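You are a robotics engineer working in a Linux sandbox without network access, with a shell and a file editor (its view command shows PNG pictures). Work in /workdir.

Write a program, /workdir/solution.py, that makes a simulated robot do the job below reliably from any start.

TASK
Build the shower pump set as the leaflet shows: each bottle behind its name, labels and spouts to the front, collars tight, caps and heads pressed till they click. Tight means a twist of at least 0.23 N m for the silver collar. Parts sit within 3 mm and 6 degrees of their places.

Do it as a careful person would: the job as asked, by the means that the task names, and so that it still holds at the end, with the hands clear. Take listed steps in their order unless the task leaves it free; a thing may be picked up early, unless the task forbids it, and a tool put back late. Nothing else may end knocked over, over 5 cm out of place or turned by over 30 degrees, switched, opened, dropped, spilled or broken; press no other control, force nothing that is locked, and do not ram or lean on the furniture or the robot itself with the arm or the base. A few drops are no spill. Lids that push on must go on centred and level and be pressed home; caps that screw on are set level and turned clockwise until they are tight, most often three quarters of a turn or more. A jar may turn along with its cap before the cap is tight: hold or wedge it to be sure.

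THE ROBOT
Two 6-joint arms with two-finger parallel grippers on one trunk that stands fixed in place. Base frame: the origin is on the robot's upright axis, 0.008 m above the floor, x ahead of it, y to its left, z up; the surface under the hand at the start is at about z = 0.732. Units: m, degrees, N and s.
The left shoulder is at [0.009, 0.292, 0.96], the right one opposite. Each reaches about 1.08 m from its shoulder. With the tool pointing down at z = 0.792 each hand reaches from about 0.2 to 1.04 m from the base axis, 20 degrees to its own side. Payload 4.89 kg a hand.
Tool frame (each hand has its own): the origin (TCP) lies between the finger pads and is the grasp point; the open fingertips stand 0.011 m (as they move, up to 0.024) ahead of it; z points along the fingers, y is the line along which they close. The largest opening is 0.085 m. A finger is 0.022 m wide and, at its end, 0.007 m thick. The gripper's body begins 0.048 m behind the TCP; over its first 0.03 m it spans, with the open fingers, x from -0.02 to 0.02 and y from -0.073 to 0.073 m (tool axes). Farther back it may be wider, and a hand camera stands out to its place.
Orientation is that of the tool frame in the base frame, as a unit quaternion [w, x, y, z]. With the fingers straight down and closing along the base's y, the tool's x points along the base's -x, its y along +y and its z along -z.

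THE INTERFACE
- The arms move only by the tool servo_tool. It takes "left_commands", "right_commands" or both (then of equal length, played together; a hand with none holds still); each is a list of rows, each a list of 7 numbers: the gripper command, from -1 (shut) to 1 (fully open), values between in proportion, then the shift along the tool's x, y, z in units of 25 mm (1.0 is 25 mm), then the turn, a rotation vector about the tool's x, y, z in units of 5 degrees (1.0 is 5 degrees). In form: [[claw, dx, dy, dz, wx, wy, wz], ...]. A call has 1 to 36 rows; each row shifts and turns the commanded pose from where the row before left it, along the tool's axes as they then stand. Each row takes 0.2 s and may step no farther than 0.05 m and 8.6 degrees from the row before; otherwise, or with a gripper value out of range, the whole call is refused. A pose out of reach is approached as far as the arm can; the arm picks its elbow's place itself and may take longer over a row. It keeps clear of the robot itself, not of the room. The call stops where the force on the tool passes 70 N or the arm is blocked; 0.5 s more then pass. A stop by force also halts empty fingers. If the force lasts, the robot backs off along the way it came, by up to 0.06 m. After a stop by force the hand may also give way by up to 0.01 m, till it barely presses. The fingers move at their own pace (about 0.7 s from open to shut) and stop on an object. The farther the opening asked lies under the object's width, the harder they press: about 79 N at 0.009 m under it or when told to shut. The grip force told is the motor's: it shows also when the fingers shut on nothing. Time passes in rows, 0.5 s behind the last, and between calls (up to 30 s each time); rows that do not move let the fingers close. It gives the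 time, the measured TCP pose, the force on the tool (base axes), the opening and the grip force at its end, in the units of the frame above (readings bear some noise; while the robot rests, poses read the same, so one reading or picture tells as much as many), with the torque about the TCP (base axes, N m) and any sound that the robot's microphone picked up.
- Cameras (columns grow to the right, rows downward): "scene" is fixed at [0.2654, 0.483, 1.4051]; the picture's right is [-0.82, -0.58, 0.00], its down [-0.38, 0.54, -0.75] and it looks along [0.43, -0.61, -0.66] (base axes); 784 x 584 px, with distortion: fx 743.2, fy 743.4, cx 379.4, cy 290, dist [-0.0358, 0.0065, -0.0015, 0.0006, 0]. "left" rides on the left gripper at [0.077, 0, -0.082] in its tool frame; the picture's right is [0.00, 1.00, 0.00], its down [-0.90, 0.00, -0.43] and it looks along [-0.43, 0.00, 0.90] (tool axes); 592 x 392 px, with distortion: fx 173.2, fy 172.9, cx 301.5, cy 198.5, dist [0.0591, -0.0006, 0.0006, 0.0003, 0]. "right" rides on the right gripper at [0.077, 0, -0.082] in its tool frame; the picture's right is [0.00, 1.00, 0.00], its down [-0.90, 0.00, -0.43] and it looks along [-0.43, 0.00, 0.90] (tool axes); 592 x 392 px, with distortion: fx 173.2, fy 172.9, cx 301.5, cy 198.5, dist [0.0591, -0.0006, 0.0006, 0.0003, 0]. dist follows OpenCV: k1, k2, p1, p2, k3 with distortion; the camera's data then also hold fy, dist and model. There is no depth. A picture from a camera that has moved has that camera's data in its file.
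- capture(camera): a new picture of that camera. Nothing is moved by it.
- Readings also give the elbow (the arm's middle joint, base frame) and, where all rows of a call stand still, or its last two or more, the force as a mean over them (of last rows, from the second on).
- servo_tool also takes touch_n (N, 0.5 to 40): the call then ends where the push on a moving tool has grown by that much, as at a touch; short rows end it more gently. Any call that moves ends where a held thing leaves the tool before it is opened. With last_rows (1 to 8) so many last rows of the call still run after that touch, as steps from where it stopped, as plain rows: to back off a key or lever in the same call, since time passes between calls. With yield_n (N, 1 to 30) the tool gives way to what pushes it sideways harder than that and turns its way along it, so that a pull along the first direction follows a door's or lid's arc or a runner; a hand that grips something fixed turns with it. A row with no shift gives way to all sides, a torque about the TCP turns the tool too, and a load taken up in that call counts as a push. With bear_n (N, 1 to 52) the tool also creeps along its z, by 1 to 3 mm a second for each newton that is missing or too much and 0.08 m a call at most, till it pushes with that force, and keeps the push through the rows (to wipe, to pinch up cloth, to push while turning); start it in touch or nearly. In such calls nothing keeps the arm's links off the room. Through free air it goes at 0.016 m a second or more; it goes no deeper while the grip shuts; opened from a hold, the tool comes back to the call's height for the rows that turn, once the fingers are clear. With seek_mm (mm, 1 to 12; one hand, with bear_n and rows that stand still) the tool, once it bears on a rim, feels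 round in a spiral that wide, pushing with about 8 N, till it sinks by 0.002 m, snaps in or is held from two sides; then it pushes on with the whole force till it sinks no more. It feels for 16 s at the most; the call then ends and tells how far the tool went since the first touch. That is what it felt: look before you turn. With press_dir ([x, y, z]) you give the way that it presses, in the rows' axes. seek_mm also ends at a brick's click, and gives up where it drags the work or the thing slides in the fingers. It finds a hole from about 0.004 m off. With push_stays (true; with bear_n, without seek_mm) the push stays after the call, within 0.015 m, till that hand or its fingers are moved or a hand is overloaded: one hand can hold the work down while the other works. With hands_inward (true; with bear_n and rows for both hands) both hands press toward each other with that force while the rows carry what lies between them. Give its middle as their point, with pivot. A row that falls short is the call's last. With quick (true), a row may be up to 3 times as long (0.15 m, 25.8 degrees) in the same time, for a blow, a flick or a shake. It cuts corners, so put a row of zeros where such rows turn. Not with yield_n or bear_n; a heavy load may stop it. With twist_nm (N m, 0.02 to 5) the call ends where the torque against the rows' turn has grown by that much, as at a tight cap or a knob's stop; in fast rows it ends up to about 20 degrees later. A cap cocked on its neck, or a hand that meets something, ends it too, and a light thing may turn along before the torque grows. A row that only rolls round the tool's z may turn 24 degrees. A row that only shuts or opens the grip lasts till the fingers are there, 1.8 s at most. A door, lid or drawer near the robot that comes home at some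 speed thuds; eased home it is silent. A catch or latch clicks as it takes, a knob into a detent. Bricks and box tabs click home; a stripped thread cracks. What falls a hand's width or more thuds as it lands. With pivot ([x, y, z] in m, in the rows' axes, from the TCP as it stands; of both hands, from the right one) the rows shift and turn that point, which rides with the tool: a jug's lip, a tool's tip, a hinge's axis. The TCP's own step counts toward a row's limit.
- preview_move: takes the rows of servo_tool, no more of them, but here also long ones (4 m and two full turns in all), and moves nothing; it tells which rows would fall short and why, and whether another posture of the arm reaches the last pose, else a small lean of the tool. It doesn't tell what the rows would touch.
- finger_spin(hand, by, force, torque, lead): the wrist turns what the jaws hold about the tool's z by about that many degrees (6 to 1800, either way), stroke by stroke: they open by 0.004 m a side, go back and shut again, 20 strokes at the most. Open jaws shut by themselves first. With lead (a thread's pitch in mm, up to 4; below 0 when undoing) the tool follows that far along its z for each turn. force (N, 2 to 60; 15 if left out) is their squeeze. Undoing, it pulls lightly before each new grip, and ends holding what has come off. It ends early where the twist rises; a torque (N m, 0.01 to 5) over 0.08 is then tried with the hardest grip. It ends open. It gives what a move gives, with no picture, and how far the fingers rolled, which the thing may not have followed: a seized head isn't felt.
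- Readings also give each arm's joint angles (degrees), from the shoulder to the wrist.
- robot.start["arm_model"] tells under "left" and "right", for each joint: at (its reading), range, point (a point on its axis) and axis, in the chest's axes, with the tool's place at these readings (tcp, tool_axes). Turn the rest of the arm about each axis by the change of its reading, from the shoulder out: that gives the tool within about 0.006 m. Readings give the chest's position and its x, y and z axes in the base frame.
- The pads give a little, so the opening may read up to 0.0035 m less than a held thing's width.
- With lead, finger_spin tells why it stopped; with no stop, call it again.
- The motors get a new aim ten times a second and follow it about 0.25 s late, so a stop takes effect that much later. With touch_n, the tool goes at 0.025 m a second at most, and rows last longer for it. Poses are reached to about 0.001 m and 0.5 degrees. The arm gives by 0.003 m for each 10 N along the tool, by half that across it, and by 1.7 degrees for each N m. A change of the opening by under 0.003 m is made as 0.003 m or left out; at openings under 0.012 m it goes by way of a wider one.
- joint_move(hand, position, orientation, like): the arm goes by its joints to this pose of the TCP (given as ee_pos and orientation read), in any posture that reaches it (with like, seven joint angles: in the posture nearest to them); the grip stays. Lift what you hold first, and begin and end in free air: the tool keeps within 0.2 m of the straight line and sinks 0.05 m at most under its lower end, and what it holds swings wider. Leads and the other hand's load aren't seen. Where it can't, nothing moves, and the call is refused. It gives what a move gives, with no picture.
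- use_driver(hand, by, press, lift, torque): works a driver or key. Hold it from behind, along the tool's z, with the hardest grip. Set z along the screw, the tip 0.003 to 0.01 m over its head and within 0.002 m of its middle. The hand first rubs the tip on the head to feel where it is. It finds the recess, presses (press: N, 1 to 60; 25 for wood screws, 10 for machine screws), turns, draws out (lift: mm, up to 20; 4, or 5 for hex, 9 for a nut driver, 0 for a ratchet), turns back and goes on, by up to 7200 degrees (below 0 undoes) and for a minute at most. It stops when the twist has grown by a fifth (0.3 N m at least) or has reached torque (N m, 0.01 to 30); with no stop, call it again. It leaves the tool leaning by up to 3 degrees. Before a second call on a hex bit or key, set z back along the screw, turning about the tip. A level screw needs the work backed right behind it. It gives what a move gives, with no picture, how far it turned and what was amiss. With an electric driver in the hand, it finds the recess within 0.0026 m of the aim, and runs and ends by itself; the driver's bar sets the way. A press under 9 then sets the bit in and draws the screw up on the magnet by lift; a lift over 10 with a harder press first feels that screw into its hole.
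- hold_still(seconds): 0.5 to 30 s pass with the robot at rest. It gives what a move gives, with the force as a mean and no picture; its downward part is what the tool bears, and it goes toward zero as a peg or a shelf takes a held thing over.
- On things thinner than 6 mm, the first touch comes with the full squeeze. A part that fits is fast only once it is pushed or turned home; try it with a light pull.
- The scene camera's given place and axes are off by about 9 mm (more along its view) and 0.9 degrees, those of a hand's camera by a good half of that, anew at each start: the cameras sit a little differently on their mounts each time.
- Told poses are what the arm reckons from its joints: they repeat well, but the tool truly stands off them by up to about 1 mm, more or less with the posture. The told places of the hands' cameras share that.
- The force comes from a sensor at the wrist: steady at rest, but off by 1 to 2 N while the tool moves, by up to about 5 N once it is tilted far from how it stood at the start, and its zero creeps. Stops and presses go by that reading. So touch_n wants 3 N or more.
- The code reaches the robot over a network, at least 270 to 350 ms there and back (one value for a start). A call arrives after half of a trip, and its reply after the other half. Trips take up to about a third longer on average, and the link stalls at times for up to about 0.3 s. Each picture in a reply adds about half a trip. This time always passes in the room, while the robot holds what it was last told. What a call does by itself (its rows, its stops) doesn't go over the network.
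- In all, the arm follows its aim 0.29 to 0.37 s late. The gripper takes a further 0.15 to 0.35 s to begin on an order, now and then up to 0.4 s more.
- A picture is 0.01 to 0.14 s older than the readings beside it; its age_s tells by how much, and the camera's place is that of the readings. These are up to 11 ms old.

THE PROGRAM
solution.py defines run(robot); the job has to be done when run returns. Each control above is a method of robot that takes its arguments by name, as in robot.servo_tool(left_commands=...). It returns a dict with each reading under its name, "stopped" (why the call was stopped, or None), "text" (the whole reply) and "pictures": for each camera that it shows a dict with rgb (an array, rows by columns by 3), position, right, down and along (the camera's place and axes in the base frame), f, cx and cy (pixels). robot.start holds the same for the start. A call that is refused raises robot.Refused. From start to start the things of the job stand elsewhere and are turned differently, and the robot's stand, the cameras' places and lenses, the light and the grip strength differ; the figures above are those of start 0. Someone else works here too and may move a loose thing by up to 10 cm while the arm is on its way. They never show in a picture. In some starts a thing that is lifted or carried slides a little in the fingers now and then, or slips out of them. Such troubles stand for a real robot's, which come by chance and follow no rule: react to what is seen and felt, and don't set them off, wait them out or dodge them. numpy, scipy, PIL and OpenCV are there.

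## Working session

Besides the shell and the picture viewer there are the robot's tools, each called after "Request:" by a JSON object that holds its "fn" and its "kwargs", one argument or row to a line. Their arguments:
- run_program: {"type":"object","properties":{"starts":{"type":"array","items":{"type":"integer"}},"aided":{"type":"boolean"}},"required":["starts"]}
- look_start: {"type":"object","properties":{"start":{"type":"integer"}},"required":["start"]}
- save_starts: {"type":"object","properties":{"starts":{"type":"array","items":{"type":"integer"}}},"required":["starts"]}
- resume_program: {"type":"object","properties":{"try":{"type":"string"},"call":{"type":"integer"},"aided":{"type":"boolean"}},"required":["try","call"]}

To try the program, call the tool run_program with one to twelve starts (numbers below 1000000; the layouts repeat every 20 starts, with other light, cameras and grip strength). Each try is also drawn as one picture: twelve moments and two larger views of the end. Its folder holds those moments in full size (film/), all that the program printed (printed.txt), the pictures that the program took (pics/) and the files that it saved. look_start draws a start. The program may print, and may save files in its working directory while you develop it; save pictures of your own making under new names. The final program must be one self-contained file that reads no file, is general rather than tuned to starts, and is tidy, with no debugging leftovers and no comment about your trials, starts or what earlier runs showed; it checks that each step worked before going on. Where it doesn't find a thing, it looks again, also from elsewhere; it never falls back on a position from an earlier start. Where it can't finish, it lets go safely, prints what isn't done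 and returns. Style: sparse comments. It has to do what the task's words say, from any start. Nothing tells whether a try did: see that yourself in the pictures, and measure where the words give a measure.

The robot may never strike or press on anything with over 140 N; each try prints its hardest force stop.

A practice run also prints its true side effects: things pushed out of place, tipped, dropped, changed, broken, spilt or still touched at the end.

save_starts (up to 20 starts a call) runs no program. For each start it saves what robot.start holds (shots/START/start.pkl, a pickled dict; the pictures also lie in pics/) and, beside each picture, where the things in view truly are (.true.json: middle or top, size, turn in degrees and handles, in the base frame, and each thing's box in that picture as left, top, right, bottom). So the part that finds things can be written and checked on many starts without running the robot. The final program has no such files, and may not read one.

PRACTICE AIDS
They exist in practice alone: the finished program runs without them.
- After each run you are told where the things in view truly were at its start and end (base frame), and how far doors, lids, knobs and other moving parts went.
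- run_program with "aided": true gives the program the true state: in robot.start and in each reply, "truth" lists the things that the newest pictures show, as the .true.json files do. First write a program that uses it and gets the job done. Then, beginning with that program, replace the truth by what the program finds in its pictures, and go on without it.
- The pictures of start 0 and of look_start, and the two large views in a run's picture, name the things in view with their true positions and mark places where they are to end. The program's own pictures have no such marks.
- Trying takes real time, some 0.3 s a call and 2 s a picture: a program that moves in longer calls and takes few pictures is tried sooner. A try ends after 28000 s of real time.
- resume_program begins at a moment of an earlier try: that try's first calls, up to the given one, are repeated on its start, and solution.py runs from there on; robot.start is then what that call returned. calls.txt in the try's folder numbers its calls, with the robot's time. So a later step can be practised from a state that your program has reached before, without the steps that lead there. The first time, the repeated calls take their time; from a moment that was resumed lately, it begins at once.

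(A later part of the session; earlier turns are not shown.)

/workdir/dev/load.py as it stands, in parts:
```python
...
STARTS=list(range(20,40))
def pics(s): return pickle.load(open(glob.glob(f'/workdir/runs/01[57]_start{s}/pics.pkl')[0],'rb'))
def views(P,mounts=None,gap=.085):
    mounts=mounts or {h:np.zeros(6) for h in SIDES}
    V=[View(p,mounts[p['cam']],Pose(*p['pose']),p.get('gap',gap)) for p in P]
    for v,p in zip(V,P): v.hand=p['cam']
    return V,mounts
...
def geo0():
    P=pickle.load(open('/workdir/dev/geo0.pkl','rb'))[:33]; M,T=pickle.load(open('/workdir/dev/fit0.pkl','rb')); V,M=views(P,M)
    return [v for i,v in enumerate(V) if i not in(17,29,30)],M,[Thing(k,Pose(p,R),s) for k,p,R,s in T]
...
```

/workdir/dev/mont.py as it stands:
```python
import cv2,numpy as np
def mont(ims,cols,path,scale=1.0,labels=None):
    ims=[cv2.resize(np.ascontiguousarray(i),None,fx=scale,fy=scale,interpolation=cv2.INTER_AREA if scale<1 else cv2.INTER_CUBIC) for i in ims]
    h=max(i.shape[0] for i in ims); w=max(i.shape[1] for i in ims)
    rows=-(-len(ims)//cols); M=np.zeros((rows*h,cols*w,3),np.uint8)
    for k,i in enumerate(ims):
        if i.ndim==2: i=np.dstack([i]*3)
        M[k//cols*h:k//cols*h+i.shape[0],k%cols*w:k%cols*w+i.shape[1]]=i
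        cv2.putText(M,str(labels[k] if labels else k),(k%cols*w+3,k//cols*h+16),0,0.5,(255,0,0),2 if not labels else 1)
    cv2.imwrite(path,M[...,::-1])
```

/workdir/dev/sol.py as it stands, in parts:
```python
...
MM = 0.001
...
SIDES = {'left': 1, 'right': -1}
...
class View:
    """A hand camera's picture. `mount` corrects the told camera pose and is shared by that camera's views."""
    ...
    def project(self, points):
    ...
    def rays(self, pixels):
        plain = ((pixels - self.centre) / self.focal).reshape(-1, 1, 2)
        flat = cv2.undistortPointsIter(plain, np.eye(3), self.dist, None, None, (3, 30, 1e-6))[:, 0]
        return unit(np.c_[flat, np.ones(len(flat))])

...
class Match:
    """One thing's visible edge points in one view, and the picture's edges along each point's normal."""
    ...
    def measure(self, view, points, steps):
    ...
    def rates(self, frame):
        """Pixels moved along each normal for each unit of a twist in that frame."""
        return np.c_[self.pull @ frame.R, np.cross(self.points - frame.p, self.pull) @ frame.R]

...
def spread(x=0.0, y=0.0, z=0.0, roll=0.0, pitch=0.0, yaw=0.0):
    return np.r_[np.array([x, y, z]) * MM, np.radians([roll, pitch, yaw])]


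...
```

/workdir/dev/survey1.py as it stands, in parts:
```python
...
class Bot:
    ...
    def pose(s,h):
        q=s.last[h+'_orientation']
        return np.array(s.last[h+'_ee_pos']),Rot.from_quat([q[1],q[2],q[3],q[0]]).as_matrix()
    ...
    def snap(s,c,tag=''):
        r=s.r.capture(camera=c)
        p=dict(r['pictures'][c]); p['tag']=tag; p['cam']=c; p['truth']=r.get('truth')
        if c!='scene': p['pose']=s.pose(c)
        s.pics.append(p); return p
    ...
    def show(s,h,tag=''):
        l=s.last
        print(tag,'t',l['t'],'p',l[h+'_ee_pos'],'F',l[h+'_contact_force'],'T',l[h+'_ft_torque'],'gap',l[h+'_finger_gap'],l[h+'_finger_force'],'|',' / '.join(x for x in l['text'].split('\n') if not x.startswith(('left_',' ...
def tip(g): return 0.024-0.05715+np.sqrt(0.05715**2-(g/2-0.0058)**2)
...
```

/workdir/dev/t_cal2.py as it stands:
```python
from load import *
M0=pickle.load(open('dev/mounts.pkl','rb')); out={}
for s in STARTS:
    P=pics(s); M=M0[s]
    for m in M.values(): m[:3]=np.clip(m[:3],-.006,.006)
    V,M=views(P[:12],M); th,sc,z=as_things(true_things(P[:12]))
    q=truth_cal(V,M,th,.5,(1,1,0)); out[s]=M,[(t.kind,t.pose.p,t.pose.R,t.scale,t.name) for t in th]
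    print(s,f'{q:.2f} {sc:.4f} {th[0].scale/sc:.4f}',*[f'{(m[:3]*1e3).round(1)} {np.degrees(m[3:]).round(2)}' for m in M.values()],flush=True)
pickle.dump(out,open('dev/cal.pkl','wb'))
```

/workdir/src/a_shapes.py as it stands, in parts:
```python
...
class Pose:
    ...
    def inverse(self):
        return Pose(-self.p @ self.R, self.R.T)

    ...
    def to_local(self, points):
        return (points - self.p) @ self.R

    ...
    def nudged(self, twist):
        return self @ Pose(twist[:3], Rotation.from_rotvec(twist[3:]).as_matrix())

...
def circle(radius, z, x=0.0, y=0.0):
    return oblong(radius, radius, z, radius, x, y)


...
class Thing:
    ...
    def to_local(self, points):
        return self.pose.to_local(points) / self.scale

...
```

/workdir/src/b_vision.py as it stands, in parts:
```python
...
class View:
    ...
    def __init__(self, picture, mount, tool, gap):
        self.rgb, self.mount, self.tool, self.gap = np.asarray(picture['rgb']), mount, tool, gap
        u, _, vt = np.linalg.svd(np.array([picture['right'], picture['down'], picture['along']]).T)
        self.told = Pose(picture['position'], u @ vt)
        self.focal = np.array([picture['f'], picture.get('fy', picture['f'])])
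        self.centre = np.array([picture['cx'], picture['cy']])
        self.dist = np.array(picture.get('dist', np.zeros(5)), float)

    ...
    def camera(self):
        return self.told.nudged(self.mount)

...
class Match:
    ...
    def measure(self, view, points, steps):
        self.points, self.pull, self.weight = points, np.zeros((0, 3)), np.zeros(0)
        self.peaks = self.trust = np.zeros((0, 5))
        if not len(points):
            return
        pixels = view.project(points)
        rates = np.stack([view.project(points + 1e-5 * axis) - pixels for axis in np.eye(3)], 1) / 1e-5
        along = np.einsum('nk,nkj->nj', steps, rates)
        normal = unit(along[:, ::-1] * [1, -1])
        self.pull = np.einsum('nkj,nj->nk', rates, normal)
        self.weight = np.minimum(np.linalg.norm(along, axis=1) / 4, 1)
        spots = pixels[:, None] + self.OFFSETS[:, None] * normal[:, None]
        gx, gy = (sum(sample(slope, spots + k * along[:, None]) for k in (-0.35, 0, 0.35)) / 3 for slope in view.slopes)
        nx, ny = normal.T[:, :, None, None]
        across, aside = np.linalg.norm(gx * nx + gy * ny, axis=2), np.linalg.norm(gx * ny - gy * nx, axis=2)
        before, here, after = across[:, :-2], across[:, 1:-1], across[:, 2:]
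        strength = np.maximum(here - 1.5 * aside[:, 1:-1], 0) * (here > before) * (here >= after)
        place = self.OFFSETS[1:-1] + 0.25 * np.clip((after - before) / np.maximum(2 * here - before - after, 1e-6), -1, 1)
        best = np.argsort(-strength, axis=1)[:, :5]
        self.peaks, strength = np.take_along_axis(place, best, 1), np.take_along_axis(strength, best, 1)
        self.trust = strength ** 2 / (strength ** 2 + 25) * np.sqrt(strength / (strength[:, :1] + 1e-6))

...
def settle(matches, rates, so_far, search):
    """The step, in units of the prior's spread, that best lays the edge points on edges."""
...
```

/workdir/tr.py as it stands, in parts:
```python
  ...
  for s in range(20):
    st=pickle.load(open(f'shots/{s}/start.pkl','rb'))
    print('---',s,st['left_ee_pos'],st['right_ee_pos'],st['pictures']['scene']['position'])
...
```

View /workdir/pics/m.png

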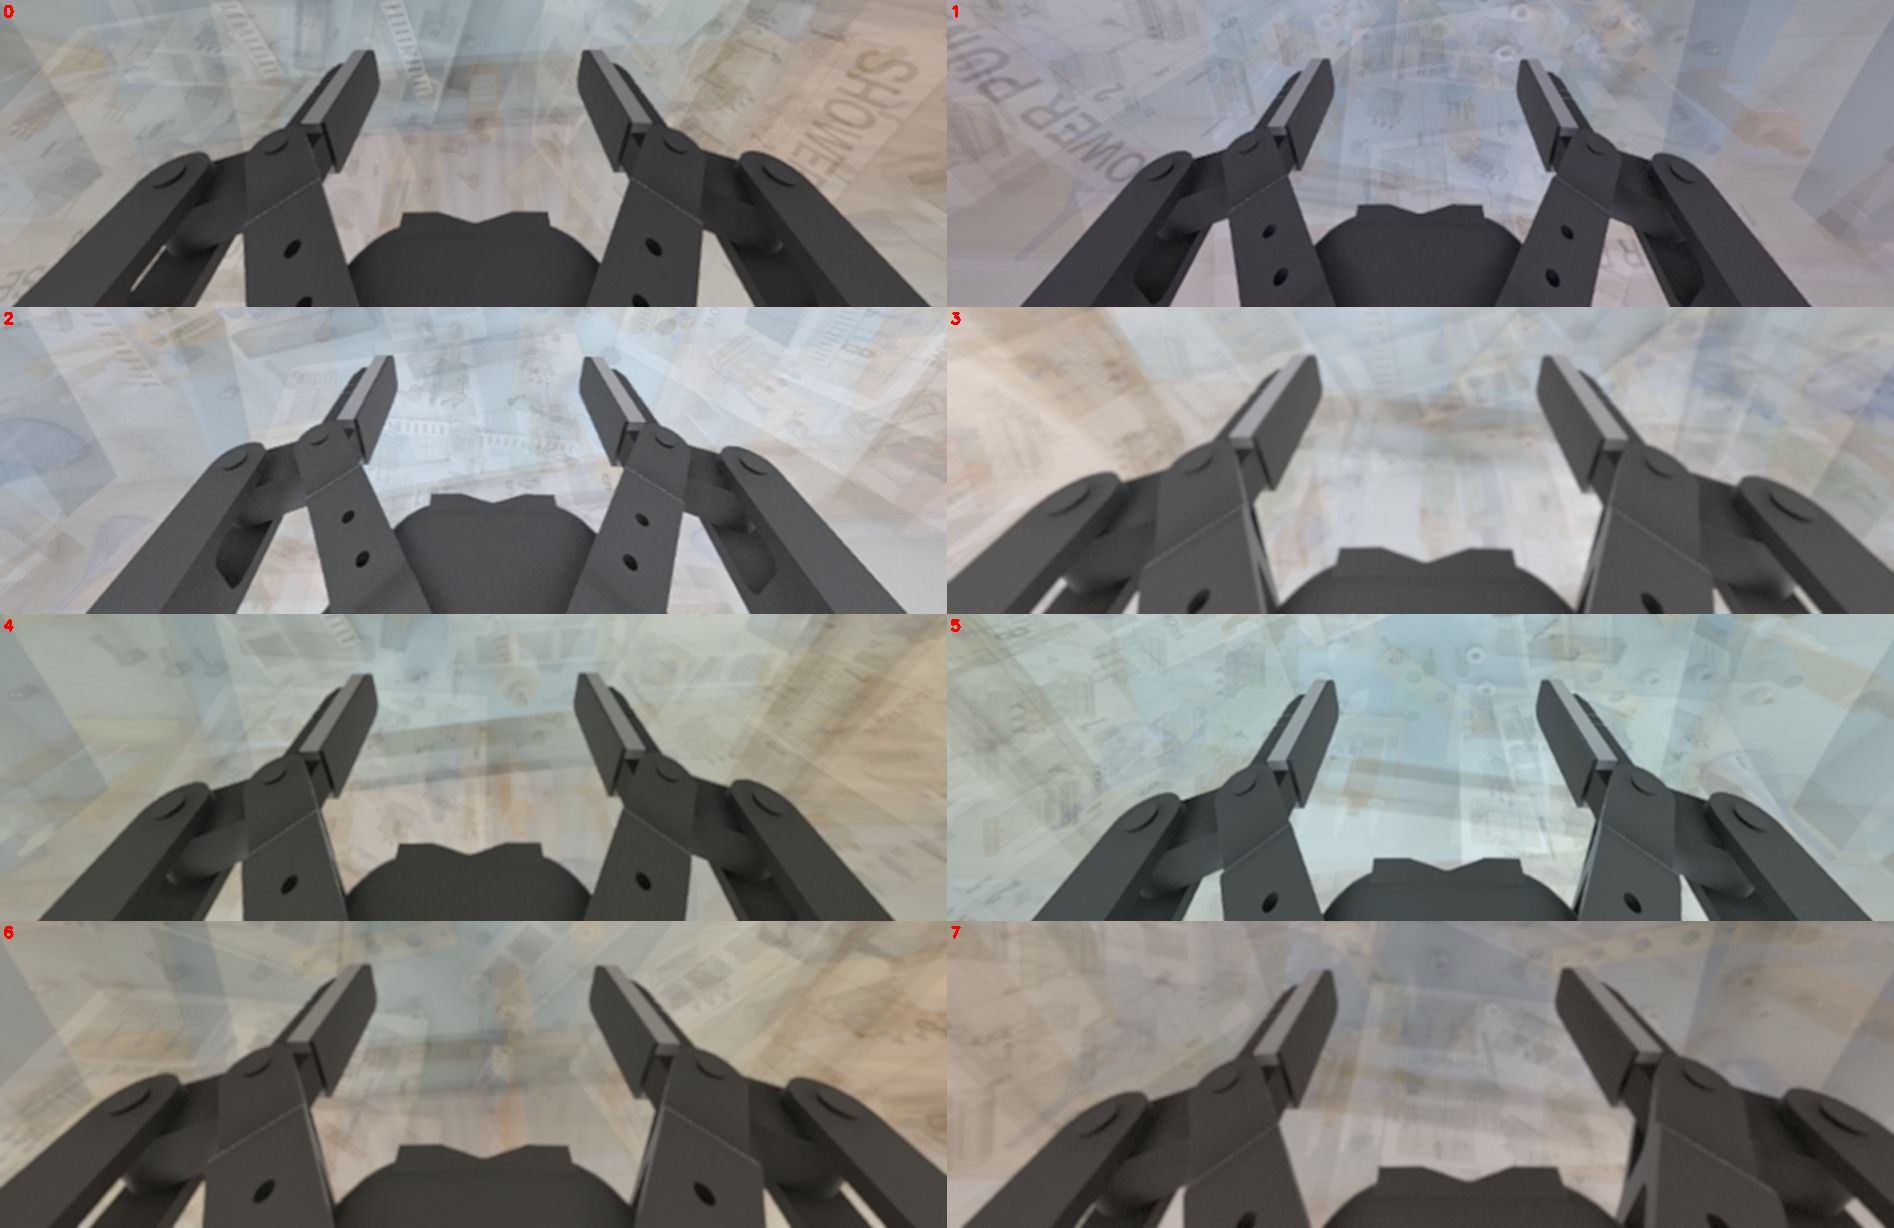

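```bash
cd /workdir; cat > dev/t_hand.py <<'E'
from load import *
C=pickle.load(open('dev/cal.pkl','rb'))
st=pickle.load(open('shots/0/start.pkl','rb')); NOM={}
for s in range(20):
  st=pickle.load(open(f'shots/{s}/start.pkl','rb'))
  for h in SIDES:
    tool=Pose(st[h+'_ee_pos'],Rotation.from_quat(st[h+'_orientation'],scalar_first=True).as_matrix()); v=View(st['pictures'][h],np.zeros(6),tool,.085); NOM[s,h]=tool.inverse()@v.told
    if s<2: print(NOM[s,h].p,NOM[s,h].R[:,2],v.focal,v.centre,st[h+'_finger_gap'])
print(np.ptp([n.p for n in NOM.values()],axis=0),np.ptp([n.R for n in NOM.values()],axis=0).max())
W=[]
for s in STARTS:
    P=pics(s)
    for k,h in enumerate(SIDES):
        v=View(P[k],C[s][0][h],Pose(),.085); v.rgb=np.mean([p['rgb'] for p in P[k:12:2]],0); v.told=NOM[s-20,h]; W.append(v)
def back(px,ax,val):
    v=W[0]; c=v.camera; d=c.R@v.rays(np.array([[(px[0]+.5)/1.6-.5,(px[1]+.5)/1.6-.5+200]]))[0]; return (c.p+d*(val*MM-c.p[ax])/d[ax])*[1,-1,1]
S=[((354,50),(371,50),0,11),((375,56),(379,81),1,-42.5),((376,94),(345,163),1,-42.5),((216,161),(241,153),0,7),((160,172),(40,281),0,13.5),((407,212),(436,212),0,-5),((445,214),(470,222),0,-5),((325,190),(348,255),0,19.5)]
S=np.array([[back(a,ax,val),back(b,ax,val)] for a,b,ax,val in S])
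f=np.linspace(0,1,12)[:,None]
def meas(v,seg):
    pts=np.vstack([(seg[0]+f*(seg[1]-seg[0]))*[1,sg,1] for sg in(1,-1)]); stp=np.vstack([np.tile((seg[1]-seg[0])/12*[1,sg,1],(12,1)) for sg in(1,-1)])
    m=Match.__new__(Match); m.measure(v,pts,stp); uv=v.project(pts); ok=(uv[:,1]<388)&(uv[:,0]>3)&(uv[:,0]<588)
    k=(m.trust*np.exp(-.5*(m.peaks/3)**2)).argmax(1); return m,m.peaks[np.arange(24),k],ok
for i,seg in enumerate(S):
    for it in range(5):
        A=[];b=[]
        for v in W:
            m,r,ok=meas(v,seg); g=m.pull*np.repeat([[1,1,1],[1,-1,1]],12,0); ff=np.r_[f,f]; A.append(np.c_[g*(1-ff),g*ff][ok]); b.append(r[ok])
        A=np.vstack(A);b=np.concatenate(b); w=1/(1+(b/1.)**2)
        seg+=np.linalg.solve(A.T*w@A+np.eye(6)/.003**2,A.T@(w*b)).reshape(2,3)
    print((seg*1e3).round(1).tolist(),np.median(abs(b)).round(2))
D=[]
for v in W:
    m0=v.mount.copy()
    for it in range(3):
        R=[meas(v,seg) for seg in S[:7]]; A=np.vstack([-m.rates(v.camera)[ok] for m,r,ok in R]); b=np.concatenate([r[ok] for m,r,ok in R]); w=1/(1+(b/.5)**2)
        v.mount+=np.linalg.solve(A.T*w@A+np.eye(6)/.1**2,A.T@(w*b))
    D.append(np.r_[(v.mount-m0)/spread(1,1,1,1,1,1),np.median(abs(b))])
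D=np.array(D); print(D.mean(0).round(2),D.std(0).round(2),abs(D).max(0).round(2))
E
python3 dev/t_hand.py
```

```text
[ 0.0779 -0.0004 -0.0812] [-0.43170528 -0.00140232  0.90201363] [173.2 172.9] [301.5 198.5] 0.0851
[ 0.0766  0.     -0.0808] [-0.43150352 -0.00161589  0.90210981] [173.2 172.9] [301.5 198.5] 0.0851
[ 0.0777 -0.0005 -0.0811] [-4.30496191e-01 -3.67326485e-04  9.02592319e-01] [173.2 172.9] [301.5 198.5] 0.085
[ 0.0766  0.0003 -0.0808] [-4.30616704e-01  1.03389022e-04  9.02534899e-01] [173.2 172.9] [301.5 198.5] 0.085
[0.00159924 0.00127817 0.00065564] 0.003817813086041584
[[5.8, 47.9, 13.1], [9.3, 42.1, 10.5]] 0.92
[[4.3, 45.0, 15.9], [-8.4, 45.5, 16.8]] 0.59
[[-16.2, 45.1, 5.7], [-17.4, 45.7, -22.7]] 0.67
[[3.1, 66.5, -29.7], [4.3, 61.8, -28.7]] 0.76
[[9.5, 75.8, -36.0], [6.4, 77.4, -54.9]] 1.47
[[0.2, 19.6, -43.5], [5.8, 13.9, -46.5]] 2.47
[[5.6, 5.4, -47.2], [2.3, -0.9, -47.3]] 1.37
[[12.5, 28.7, -49.5], [10.7, 20.1, -59.3]] 1.99
[-0.21  0.56  0.19  0.29 -0.02  0.02  0.35] [1.78 0.57 0.77 0.22 0.56 0.34 0.37] [10.43  2.08  4.01  1.26  3.39  2.02  2.07]
```

```bash
cd /workdir; cat > dev/t1.py <<'E'
exec(open('dev/t_hand.py').read().split('def back')[0].replace('print(','(').replace('if s<2','if 0'))
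ims=[]
for i in (0,1,4,29):
    v=W[i]; im=cv2.resize((255*(v.rgb/255)**.6).astype(np.uint8),None,fx=4,fy=4,interpolation=cv2.INTER_CUBIC)
    for sg in(1,-1):
        for X in itertools.product((-11,11),(42.5*sg,50*sg),(11,-26.5)):
            cv2.circle(im,((v.project(np.array(X)*MM)+.5)*4).astype(int),3,(255,0,0),-1)
    ims.append(im[860:1400,740:1680])
mont(ims,2,'pics/m.png')
V,M,th=geo0()
for v in V[:10]+V[20:26]:
    n=v.tool.inverse()@v.told; print(v.hand,v.tool.p.round(2),round(v.tool.yaw),(n.p*1e3).round(1),n.R[:,2].round(4), ((v.tool.R@(n.p-[.077,0,-.082]))*1e3).round(1))
E
python3 dev/t1.py
```

```text
right [ 0.68 -0.25  1.04] 180 [ 76.7   0.1 -80.6] [-0.4317 -0.0014  0.902 ] [ 0.3  0.1 -1.4]
right [ 0.76 -0.18  0.95] 180 [ 76.7   0.2 -80.9] [-0.4318 -0.0016  0.902 ] [ 0.3  0.2 -1.1]
right [ 0.7  -0.18  0.94] 180 [ 76.8   0.3 -80.7] [-0.4318 -0.0018  0.902 ] [ 0.2  0.3 -1.3]
right [ 0.68 -0.17  0.95] -90 [ 76.6   0.3 -80.7] [-0.4294 -0.003   0.9031] [-0.3  0.4 -1.3]
right [ 0.63 -0.14  0.97] -30 [ 77.    0.2 -80.6] [-4.302e-01 -3.000e-04  9.027e-01] [-0.1 -0.2 -1.4]
right [ 0.68 -0.2   0.95] 90 [ 76.6  -0.  -80.4] [-4.319e-01  5.000e-04  9.019e-01] [-0.  -0.4 -1.6]
right [ 0.65 -0.22  0.97] 30 [ 76.6   0.4 -80.7] [-4.290e-01 -6.000e-04  9.033e-01] [-0.1 -0.5 -1.3]
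right [ 0.61 -0.18  0.89] 180 [ 76.7   0.1 -80.9] [-0.4316 -0.0012  0.9021] [ 0.8  0.1 -0.8]
right [ 0.59 -0.18  0.84] -180 [ 76.7   0.3 -80.8] [-0.4315 -0.0013  0.9021] [ 0.9  0.3 -0.8]
right [ 0.62 -0.28  0.96] -135 [ 76.7   0.  -80.7] [-0.4306 -0.0027  0.9026] [ 0.5  0.6 -1.1]
left [0.68 0.1  1.04] 180 [ 78.1   0.2 -81.2] [-0.4314 -0.0016  0.9022] [-1.1  0.2 -0.8]
left [0.66 0.13 0.97] -90 [ 77.7  -0.2 -81.3] [-0.4309 -0.0016  0.9024] [ 0.2 -0.7 -0.7]
left [0.66 0.02 0.97] 90 [ 77.7  -0.4 -81.2] [-0.43    0.0014  0.9028] [-0.4  0.7 -0.8]
left [ 0.63 -0.04  0.97] 30 [ 77.8  -0.3 -80.9] [-4.294e-01 -9.000e-04  9.031e-01] [ 0.6  0.7 -1.1]
left [0.63 0.09 0.97] -30 [ 77.9  -0.3 -81.1] [-4.303e-01 -5.000e-04  9.027e-01] [ 1.  -0.2 -0.9]
left [ 0.74 -0.15  0.96] -180 [ 77.8  -0.4 -80.8] [-0.4321 -0.0019  0.9018] [-0.8 -0.4 -1.2]
```

View /workdir/pics/m.png

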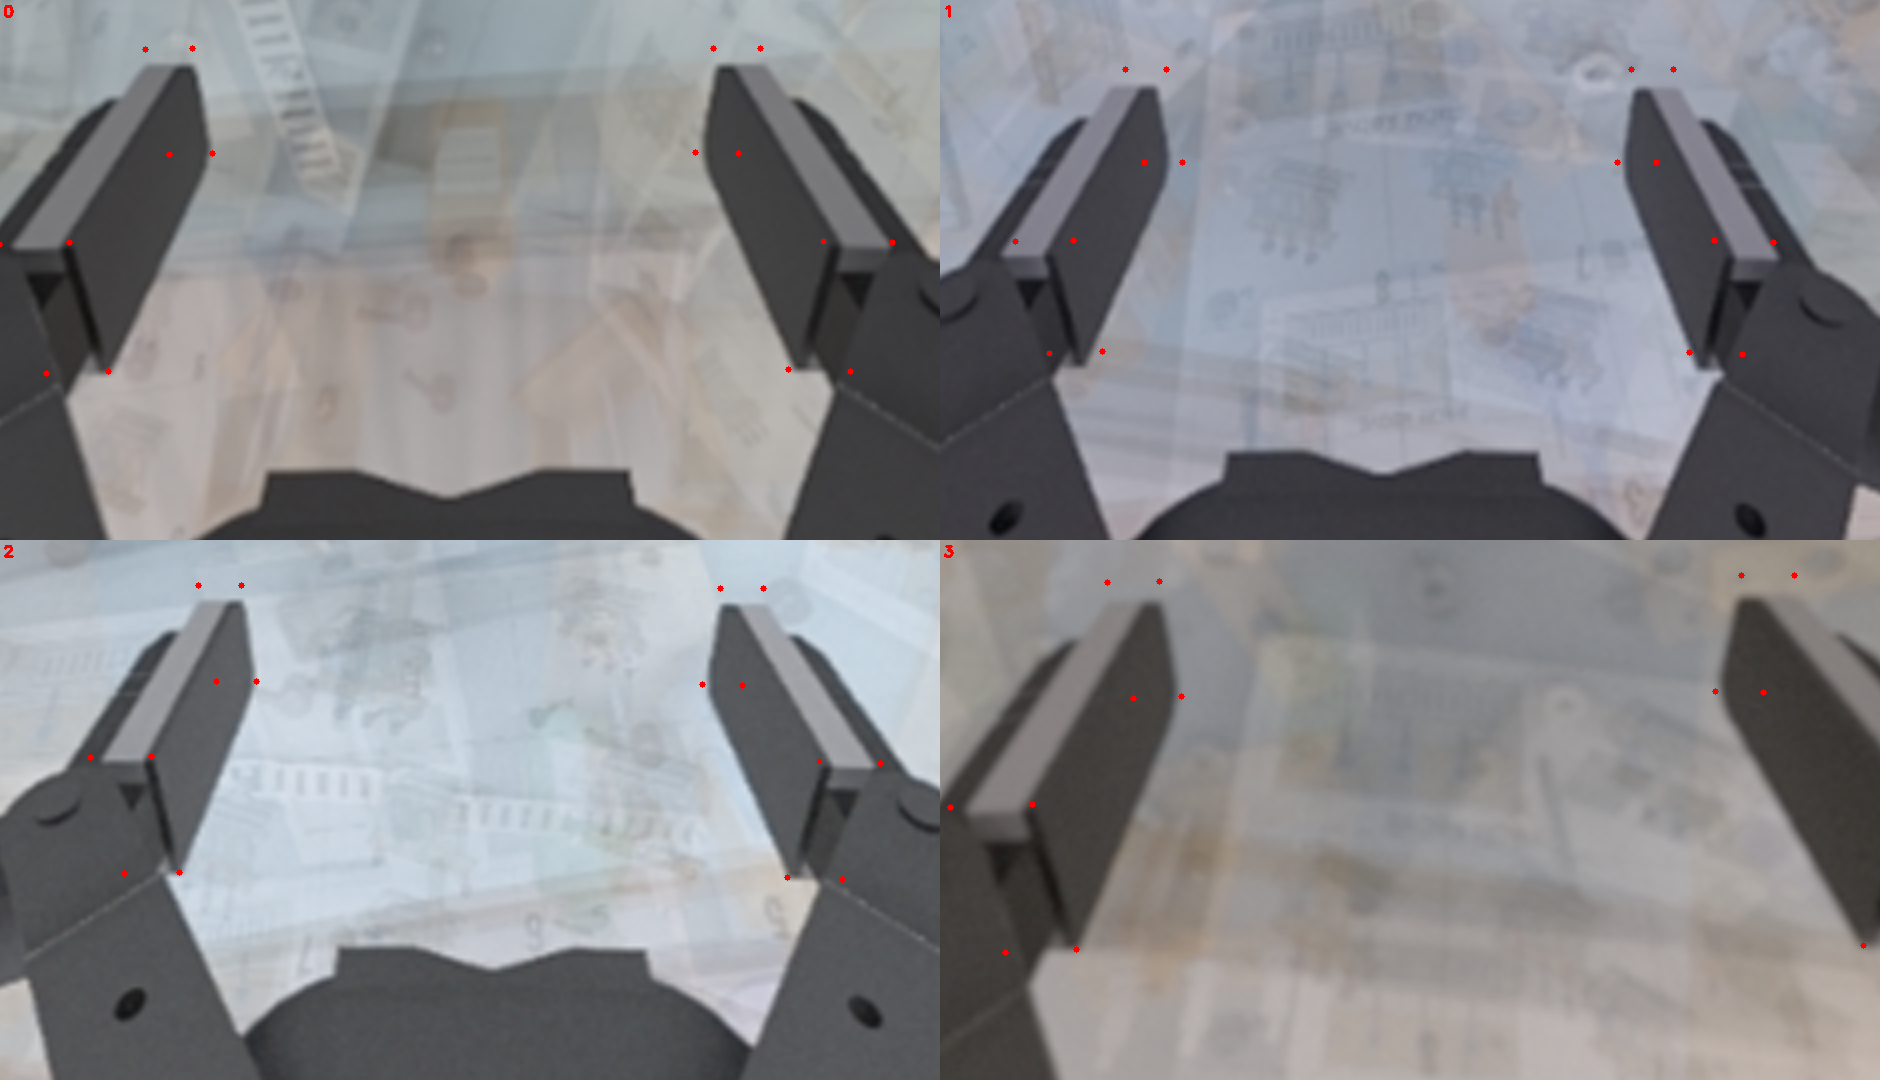

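```bash
cd /workdir; cat > dev/t_intr.py <<'E'
from load import *
C=pickle.load(open('dev/cal.pkl','rb'))
def run(V,M,th):
    I={h:np.zeros(4) for h in SIDES}; n=len(th); free=.5
    sl=np.r_[np.tile(spread(free,free,0,0,0,free),n),np.tile(np.r_[spread(10,10,10,1,1,1),.03,3,3,.01],2),.002]; base=(V[0].focal.copy(),V[0].centre.copy(),V[0].dist.copy())
    for it in range(5):
        ms=[];J=[]
        for v in V:
            v.__dict__.pop('open_area',None); i4=I[v.hand]; v.focal=base[0]*(1+i4[0]); v.centre=base[1]+i4[1:3]; v.dist=base[2]+[i4[3],0,0,0,0]
            for i,t in enumerate(th):
                m=Match(t,v,th)
                if not len(m.points): continue
                r=np.zeros((len(m.points),len(sl))); r[:,6*i:6*i+6]=m.rates(t.pose); k=6*n+10*(v.hand=='right')
                q=v.camera.to_local(m.points); q=q[:,:2]/q[:,2:]
                r[:,k+6]=(m.normal*(v.project(m.points)-v.centre)).sum(1); r[:,k+7:k+9]=m.normal; r[:,k+9]=(m.normal*q).sum(1)*(q*q).sum(1)*173
                r[:,k:k+6]=-m.rates(v.camera); r[:,-1]=(m.pull*(m.points-t.pose.p)).sum(1); ms.append(m);J.append(r)
        q=sum(m.hits for m in ms)/sum(m.weight.sum() for m in ms)
        if it==0: q0=q
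        st=settle(ms,np.vstack(J)*sl,0*sl,0)*sl
        for i,t in enumerate(th): t.pose=t.pose.nudged(st[6*i:6*i+6]); t.scale*=1+st[-1]
        for k,h in enumerate(SIDES): M[h]+=st[6*n+10*k:][:6]; I[h]+=st[6*n+10*k+6:][:4]
    print(f'{q0:.3f} {q:.3f}',*[f'| {(M[h][:3]*1e3).round(1)} {np.degrees(M[h][3:]).round(2)} {(I[h]*[100,1,1,1000]).round(2)}' for h in SIDES],flush=True)
V,M,th=geo0(); run(V,M,th)
for s in (20,21,22,25,26,27,34,36):
    P=pics(s); M,T=C[s]; V,M=views(P[:12],M); run(V,M,[Thing(k,Pose(p,R),sc) for k,p,R,sc,_ in T])
E
sed -i "s/        self.pull = np.einsum('nkj,nj->nk', rates, normal)/        self.normal, self.pull = normal, np.einsum('nkj,nj->nk', rates, normal)/" src/b_vision.py; python3 dev/t_intr.py
```

```text
0.691 0.693 | [ 4.1 -2.1  0.1] [ 0.48  0.43 -0.15] [ 0.05 -0.4  -0.   -0.05] | [ 4.4  3.8 -3.6] [-0.03 -0.13 -0.04] [ 0.04 -0.37 -0.19 -0.37]
0.671 0.673 | [ 1.8  2.1 -2.2] [ 0.2   0.18 -0.07] [ 0.03 -0.46 -0.39  0.63] | [  1.1  -4.7 -17. ] [ 0.35 -0.28  0.04] [ 0.1  -0.76 -0.36  0.26]
0.682 0.683 | [ 0.4  2.4 -5.3] [-0.38  0.37 -0.12] [-0.34 -0.24 -0.8  -0.63] | [-5.3  0.5 -4.3] [ 0.14 -0.07  0.33] [ 0.1  -0.1  -0.33  0.21]
0.659 0.662 | [ -2.4  -0.3 -13.2] [-0.31 -0.12 -0.27] [ 0.14 -0.48 -0.25  2.51] | [-0.8  2.5  7.1] [-0.13 -0.38 -0.04] [-0.09 -1.05 -0.75  0.23]
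0.639 0.640 | [ 5.2 -2.3  7.5] [ 0.37 -0.41 -0.05] [ 0.06 -0.49 -0.15  1.7 ] | [ 3.  -1.3  1.7] [-0.53 -0.38  0.2 ] [ 0.48 -0.33 -0.    1.65]
0.664 0.666 | [1.1 2.  3.3] [ 0.15 -0.08 -0.2 ] [-0.26  0.16 -0.07 -0.44] | [ 1.  -0.9 10.5] [-0.13  0.04 -0.45] [ 0.59 -0.43  0.05  1.81]
0.667 0.668 | [ 3.1 -2.6 -3.5] [-0.35  0.12  0.16] [ 0.09 -0.37 -0.3   0.14] | [-5.  -6.2 -1. ] [0.12 0.38 0.43] [-0.43 -0.24 -0.71 -0.13]
0.626 0.628 | [0.6 7.1 6.8] [ 0.65  0.08 -0.4 ] [-0.15 -0.14 -0.03  0.54] | [-6.8  4.5  6.5] [-0.02 -0.07  0.68] [ 0.51 -0.41 -0.02  1.96]
0.669 0.672 | [-2.2  2.   7.3] [ 0.51  0.16 -0.09] [ 0.25 -0.19  0.02  1.62] | [ -3.5  -0.1 -21. ] [-0.12  0.65 -0.42] [-0.07 -0.5  -0.43  2.36]
```

```bash
cd /workdir; sed -i "s/self.centre = np.array(\[picture\['cx'\], picture\['cy'\]\])/self.centre = np.array([picture['cx'], picture['cy']]) - 0.5/" src/b_vision.py
sed -i "s/M0=pickle.load(open('dev\/mounts.pkl','rb'))/M0={s:c[0] for s,c in pickle.load(open('dev\/cal.pkl','rb')).items()}/; /np.clip/d; s/(1,1,0)/(0,0,0)/" dev/t_cal2.py; python3 dev/t_cal2.py >/dev/null
cat > dev/t1.py <<'E'
exec(open('dev/t_hand.py').read().split('for i,seg in')[0].replace('print(np.ptp','(np.ptp').replace('if s<2','if 0'))
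seg=np.array([[-11,42.5,5],[-11,42.5,-24]])*MM
for i,v in enumerate(W):
    z0=v.mount[2]; sc=[]; zs=np.arange(-10,10,.2)
    for dz in zs: v.mount[2]=z0+dz*MM; sc.append(meas(v,seg)[0].hits)
    p=pics(20+i//2)[i%2]; t,R=p['pose']
    print(20+i//2,round(z0*1e3,1),zs[np.argmax(sc)].round(1),((R.T@(p['position']-t))*1e3).round(1),p['f'],end=' | ' if i%2==0 else '\n')
E
python3 dev/t1.py
```

```text
20 -1.9 1.0 [ 77.7  -0.8 -81.1] 173.2 | 20 -16.6 -2.6 [ 74.6  -0.1 -76.7] 173.2
21 -6.7 0.8 [ 77.6  -0.3 -80.8] 173.2 | 21 -3.9 0.8 [ 76.6   0.  -80.7] 173.2
22 -12.1 0.2 [ 77.4   0.  -80.3] 173.2 | 22 6.7 1.8 [ 76.4   0.2 -80.8] 173.2
23 1.6 1.8 [ 77.6  -0.5 -81.2] 173.2 | 23 -4.3 1.2 [ 76.8   0.4 -80.6] 173.2
24 3.0 0.6 [ 77.4  -0.5 -81.2] 173.2 | 24 -2.5 1.4 [ 76.3   0.1 -81. ] 173.2
25 8.3 0.8 [ 77.3  -0.6 -80.9] 173.2 | 25 3.7 2.0 [ 76.6   0.1 -80.9] 173.2
26 2.7 0.4 [ 77.4  -0.6 -81. ] 173.2 | 26 12.7 1.2 [ 76.8   0.2 -80.9] 173.2
27 -3.0 2.2 [ 78.   -0.6 -80.6] 173.2 | 27 -2.3 9.2 [ 76.2  -0.1 -80.4] 173.2
28 0.8 0.8 [ 77.8  -0.6 -81. ] 173.2 | 28 -7.6 1.0 [ 76.3  -0.  -81.2] 173.2
29 0.1 1.4 [ 77.7  -0.5 -81.2] 173.2 | 29 -11.7 1.6 [ 76.8   0.  -81. ] 173.2
30 -2.4 -1.0 [ 77.4  -0.4 -81.2] 173.2 | 30 4.0 -4.4 [ 76.7   0.  -80.7] 173.2
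31 -8.7 0.2 [ 77.6  -0.2 -81.3] 173.2 | 31 -3.2 1.4 [ 76.7   0.3 -80.8] 173.2
32 -10.1 1.0 [ 77.5  -0.5 -80.9] 173.2 | 32 9.5 1.6 [ 76.5   0.  -80.7] 173.2
33 -7.3 0.6 [ 77.7  -0.1 -81.2] 173.2 | 33 -1.5 3.8 [ 76.6   0.1 -80.7] 173.2
34 6.7 1.0 [ 77.6  -0.1 -81. ] 173.2 | 34 8.7 -2.2 [ 76.7   0.  -80.5] 173.2
35 -3.1 -0.0 [ 77.8  -0.3 -80.7] 173.2 | 35 -9.1 -0.8 [ 76.7   0.  -80.6] 173.2
36 8.6 -0.6 [ 77.9  -0.5 -81. ] 173.2 | 36 -20.5 9.2 [ 72.9   0.  -73.5] 173.2
37 12.9 -1.2 [ 77.5  -0.5 -81.1] 173.2 | 37 -3.7 1.8 [ 76.4  -0.3 -81.1] 173.2
38 3.4 0.8 [ 77.7  -0.6 -80.9] 173.2 | 38 -1.7 1.0 [ 76.2   0.2 -81. ] 173.2
39 3.1 -0.0 [ 77.8  -0.2 -80.7] 173.2 | 39 2.9 2.0 [ 77.    0.4 -80.8] 173.2
```

```bash
cd /workdir; python3 - <<'E'
s=open('dev/t_hand.py').read()
a=s.index("st=pickle.load(open('shots/0"); b=s.index('W=[]')
s=s[:a]+s[b:]
s=s.replace("v.told=NOM[s-20,h];","N=[u.tool.inverse()@u.told for u in views(P[k:12:2])[0]]; v.told=Pose(np.mean([n.p for n in N],0),Rotation.from_matrix([n.R for n in N]).mean().as_matrix());")
s+='''
ims=[]
for i in (1,29,33,34):
    v=W[i]; im=cv2.resize((255*(v.rgb/255)**.6).astype(np.uint8),None,fx=3,fy=3,interpolation=cv2.INTER_CUBIC)
    for seg in S:
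        for X in meas(v,seg)[0].points: cv2.circle(im,((v.project(X)+.5)*3).astype(int),1,(255,0,0),-1)
    ims.append(im[640:,:950])
mont(ims,2,'pics/m.png')
'''
open('dev/t_hand.py','w').write(s)
E
python3 dev/t_hand.py
```

```text
[[5.8, 47.8, 14.2], [9.5, 42.7, 10.3]] 0.59
[[4.9, 43.7, 13.5], [-7.9, 43.9, 13.9]] 0.41
[[-13.9, 44.2, 5.8], [-14.3, 44.4, -22.6]] 0.42
[[4.3, 67.2, -30.2], [4.7, 62.6, -28.9]] 0.71
[[10.7, 75.3, -39.9], [11.7, 72.2, -56.7]] 0.88
[[0.8, 20.1, -43.0], [6.3, 14.6, -46.0]] 2.77
[[6.9, 5.0, -47.3], [3.2, -1.9, -47.2]] 1.6
[[14.2, 29.1, -48.7], [12.3, 20.6, -58.6]] 1.44
[ 0.18  0.03  0.01  0.04  0.   -0.01  0.19] [0.44 0.42 0.49 0.18 0.1  0.1  0.16] [1.57 1.09 1.2  0.78 0.25 0.37 0.92]
```

View /workdir/pics/m.png

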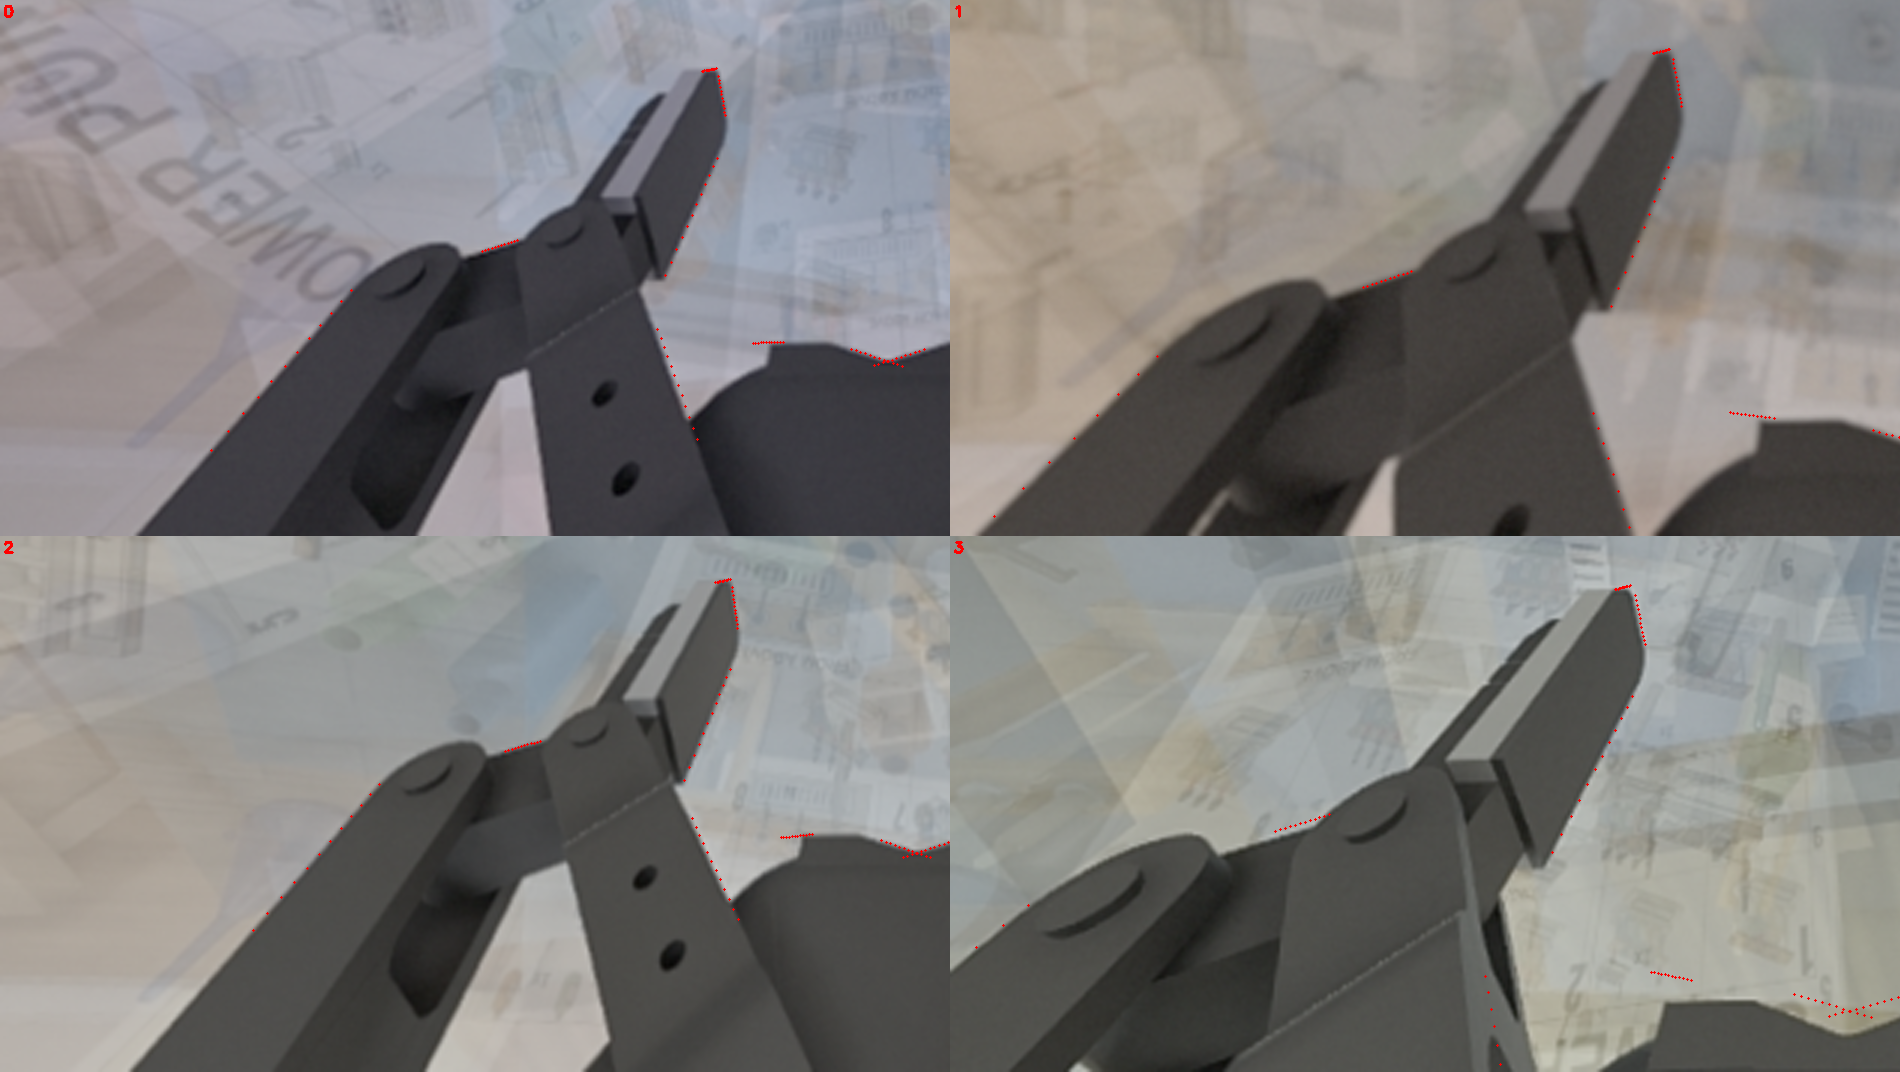

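```bash
cd /workdir; cat > dev/t_hand2.py <<'E'
src_=open('dev/t_hand.py').read()
exec(src_.split('for i,seg in')[0])
S0=[((356,50),(370,50),0,11),((375,56),(379,79),1,-43),((376,94),(345,163),1,-43),((217,160.5),(240,153.5),0,7),((160,172),(60,263),0,13.5),((408,212),(435,212),0,-5),((446,214),(468,221),0,-5)]
S=[]
for a,b,ax,val in S0:
    if ax==0:
        val=max(range(-5,22),key=lambda x:sum((lambda m:(m.trust*np.exp(-.5*(m.peaks/1.5)**2)).max(1).sum())(meas(v,np.array([back(a,0,x),back(b,0,x)]))[0]) for v in W))
    S.append([back(a,ax,val),back(b,ax,val)]); print(val,end=' ')
S=np.array(S); M0=np.array([v.mount.copy() for v in W]); n=len(S)*6; sp=spread(.5,.5,.6,.05,.05,.05)
for it in range(6):
    H=np.zeros((n+240,)*2); g=np.zeros(n+240); res=[]
    for j,v in enumerate(W):
        for i,seg in enumerate(S):
            m,r,ok=meas(v,seg); p=m.pull*np.repeat([[1,1,1],[1,-1,1]],12,0); ff=np.r_[f,f]
            A=np.c_[p*(1-ff),p*ff,-m.rates(v.camera)][ok]; r=r[ok]; w=1/(1+(r/.5)**2)*2; ix=np.r_[6*i:6*i+6,n+6*j:n+6*j+6]
            H[np.ix_(ix,ix)]+=A.T*w@A; g[ix]+=A.T@(w*r); res.append(np.median(abs(r)))
        ix=np.r_[n+6*j:n+6*j+6]; H[ix,ix]+=1/sp**2; g[ix]-=(v.mount-M0[j])/sp**2
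    H[range(n),range(n)]+=1/.0005**2
    for i,(a,b,ax,val) in enumerate(S0):
        c=np.zeros(n+240); c[6*i+ax]=1e5; c[6*i+3+ax]=-1e5; H+=np.outer(c,c)
    d=np.linalg.solve(H,g); S+=d[:n].reshape(S.shape)
    for j,v in enumerate(W): v.mount+=d[n+6*j:n+6*j+6]
print((S*1e3).round(1).tolist(),np.reshape(res,(40,-1)).mean(0).round(2))
D=(np.array([v.mount for v in W])-M0)/spread(1,1,1,1,1,1); print(D[0::2].mean(0).round(2),D[1::2].mean(0).round(2),D[0::2].std(0).round(2),D[1::2].std(0).round(2))
exec(src_[src_.index('ims=[]'):])
E
python3 dev/t_hand2.py
```

```text
4 -43 -43 -2 -5 6 7 [[[4.2, 52.6, 17.0], [4.2, 46.7, 16.7]], [[4.1, 44.8, 15.8], [-8.0, 44.8, 15.9]], [[-15.7, 45.0, 6.7], [-15.8, 45.0, -22.0]], [[1.6, 73.2, -29.7], [1.6, 68.5, -28.0]], [[0.3, 86.7, -27.1], [0.3, 85.3, -45.7]], [[5.9, 14.8, -46.1], [5.9, 8.8, -46.1]], [[5.9, 6.1, -46.7], [5.9, 1.2, -48.0]]] [0.18 0.1  0.11 0.16 1.29  nan  nan]
[ 0.05 -0.01  0.09  0.01  0.01  0.02] [ 0.31  0.07 -0.11 -0.01 -0.   -0.01] [0.2  0.44 0.62 0.01 0.01 0.02] [0.42 0.4  0.64 0.01 0.01 0.04]
numpy/_core/fromnumeric.py:3860: RuntimeWarning: Mean of empty slice.
  return _methods._mean(a, axis=axis, dtype=dtype,
numpy/_core/_methods.py:144: RuntimeWarning: invalid value encountered in scalar divide
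  ret = ret.dtype.type(ret / rcount)
```

```bash
cd /workdir; python3 - <<'E'
s=open('dev/t_hand2.py').read()
s=s.replace("if ax==0:","if 0:").replace("0,-5)","0,9)").replace("0,11)","0,7)").replace("sp=spread(.5,.5,.6,.05,.05,.05)","sp=spread(2,2,3,.1,.1,.1)").replace("range(6):","range(10):").replace("/.0005**2","/(.00002 if it<4 else .0003)**2").replace("np.reshape(res,(40,-1)).mean(0)","np.nanmean(np.reshape(res,(40,-1)),0)").replace("(r/.5)","(r/(2 if it<3 else .5))")
s+='''
A=np.c_[M0/spread(1,1,1,1,1,1),np.ones(40)]; c=np.linalg.lstsq(A,D[:,:3])[0]; print(c.T.round(2),(D[:,:3]-A@c).std(0).round(2))
'''
open('dev/t_hand2.py','w').write(s)
E
python3 dev/t_hand2.py 2>/dev/null
```

```text
7 -43 -43 7 13.5 9 9 [[[8.0, 50.5, 11.8], [8.0, 44.8, 11.5]], [[4.2, 42.6, 11.5], [-7.9, 42.6, 11.3]], [[-10.9, 42.5, 6.7], [-11.1, 42.5, -22.0]], [[6.5, 66.1, -32.2], [6.5, 61.9, -30.6]], [[12.2, 73.1, -40.3], [12.1, 71.4, -54.7]], [[9.7, 14.1, -47.6], [9.7, 8.3, -47.6]], [[9.7, 6.0, -48.1], [9.7, 1.2, -49.4]]] [0.32 0.1  0.1  0.06 0.09 0.08 0.05]
[0.05 0.09 0.65 0.01 0.01 0.02] [ 0.34  0.34  0.55 -0.01 -0.01 -0.02] [0.26 0.41 0.45 0.05 0.02 0.04] [0.42 0.37 0.52 0.04 0.03 0.06]
[[-0.04 -0.05  0.01 -0.13  0.41  0.3   0.18]
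 [ 0.   -0.05 -0.01 -0.09  0.15 -0.04  0.19]
 [-0.01  0.05 -0.01 -0.32 -0.28 -0.01  0.57]] [0.28 0.36 0.44]
```

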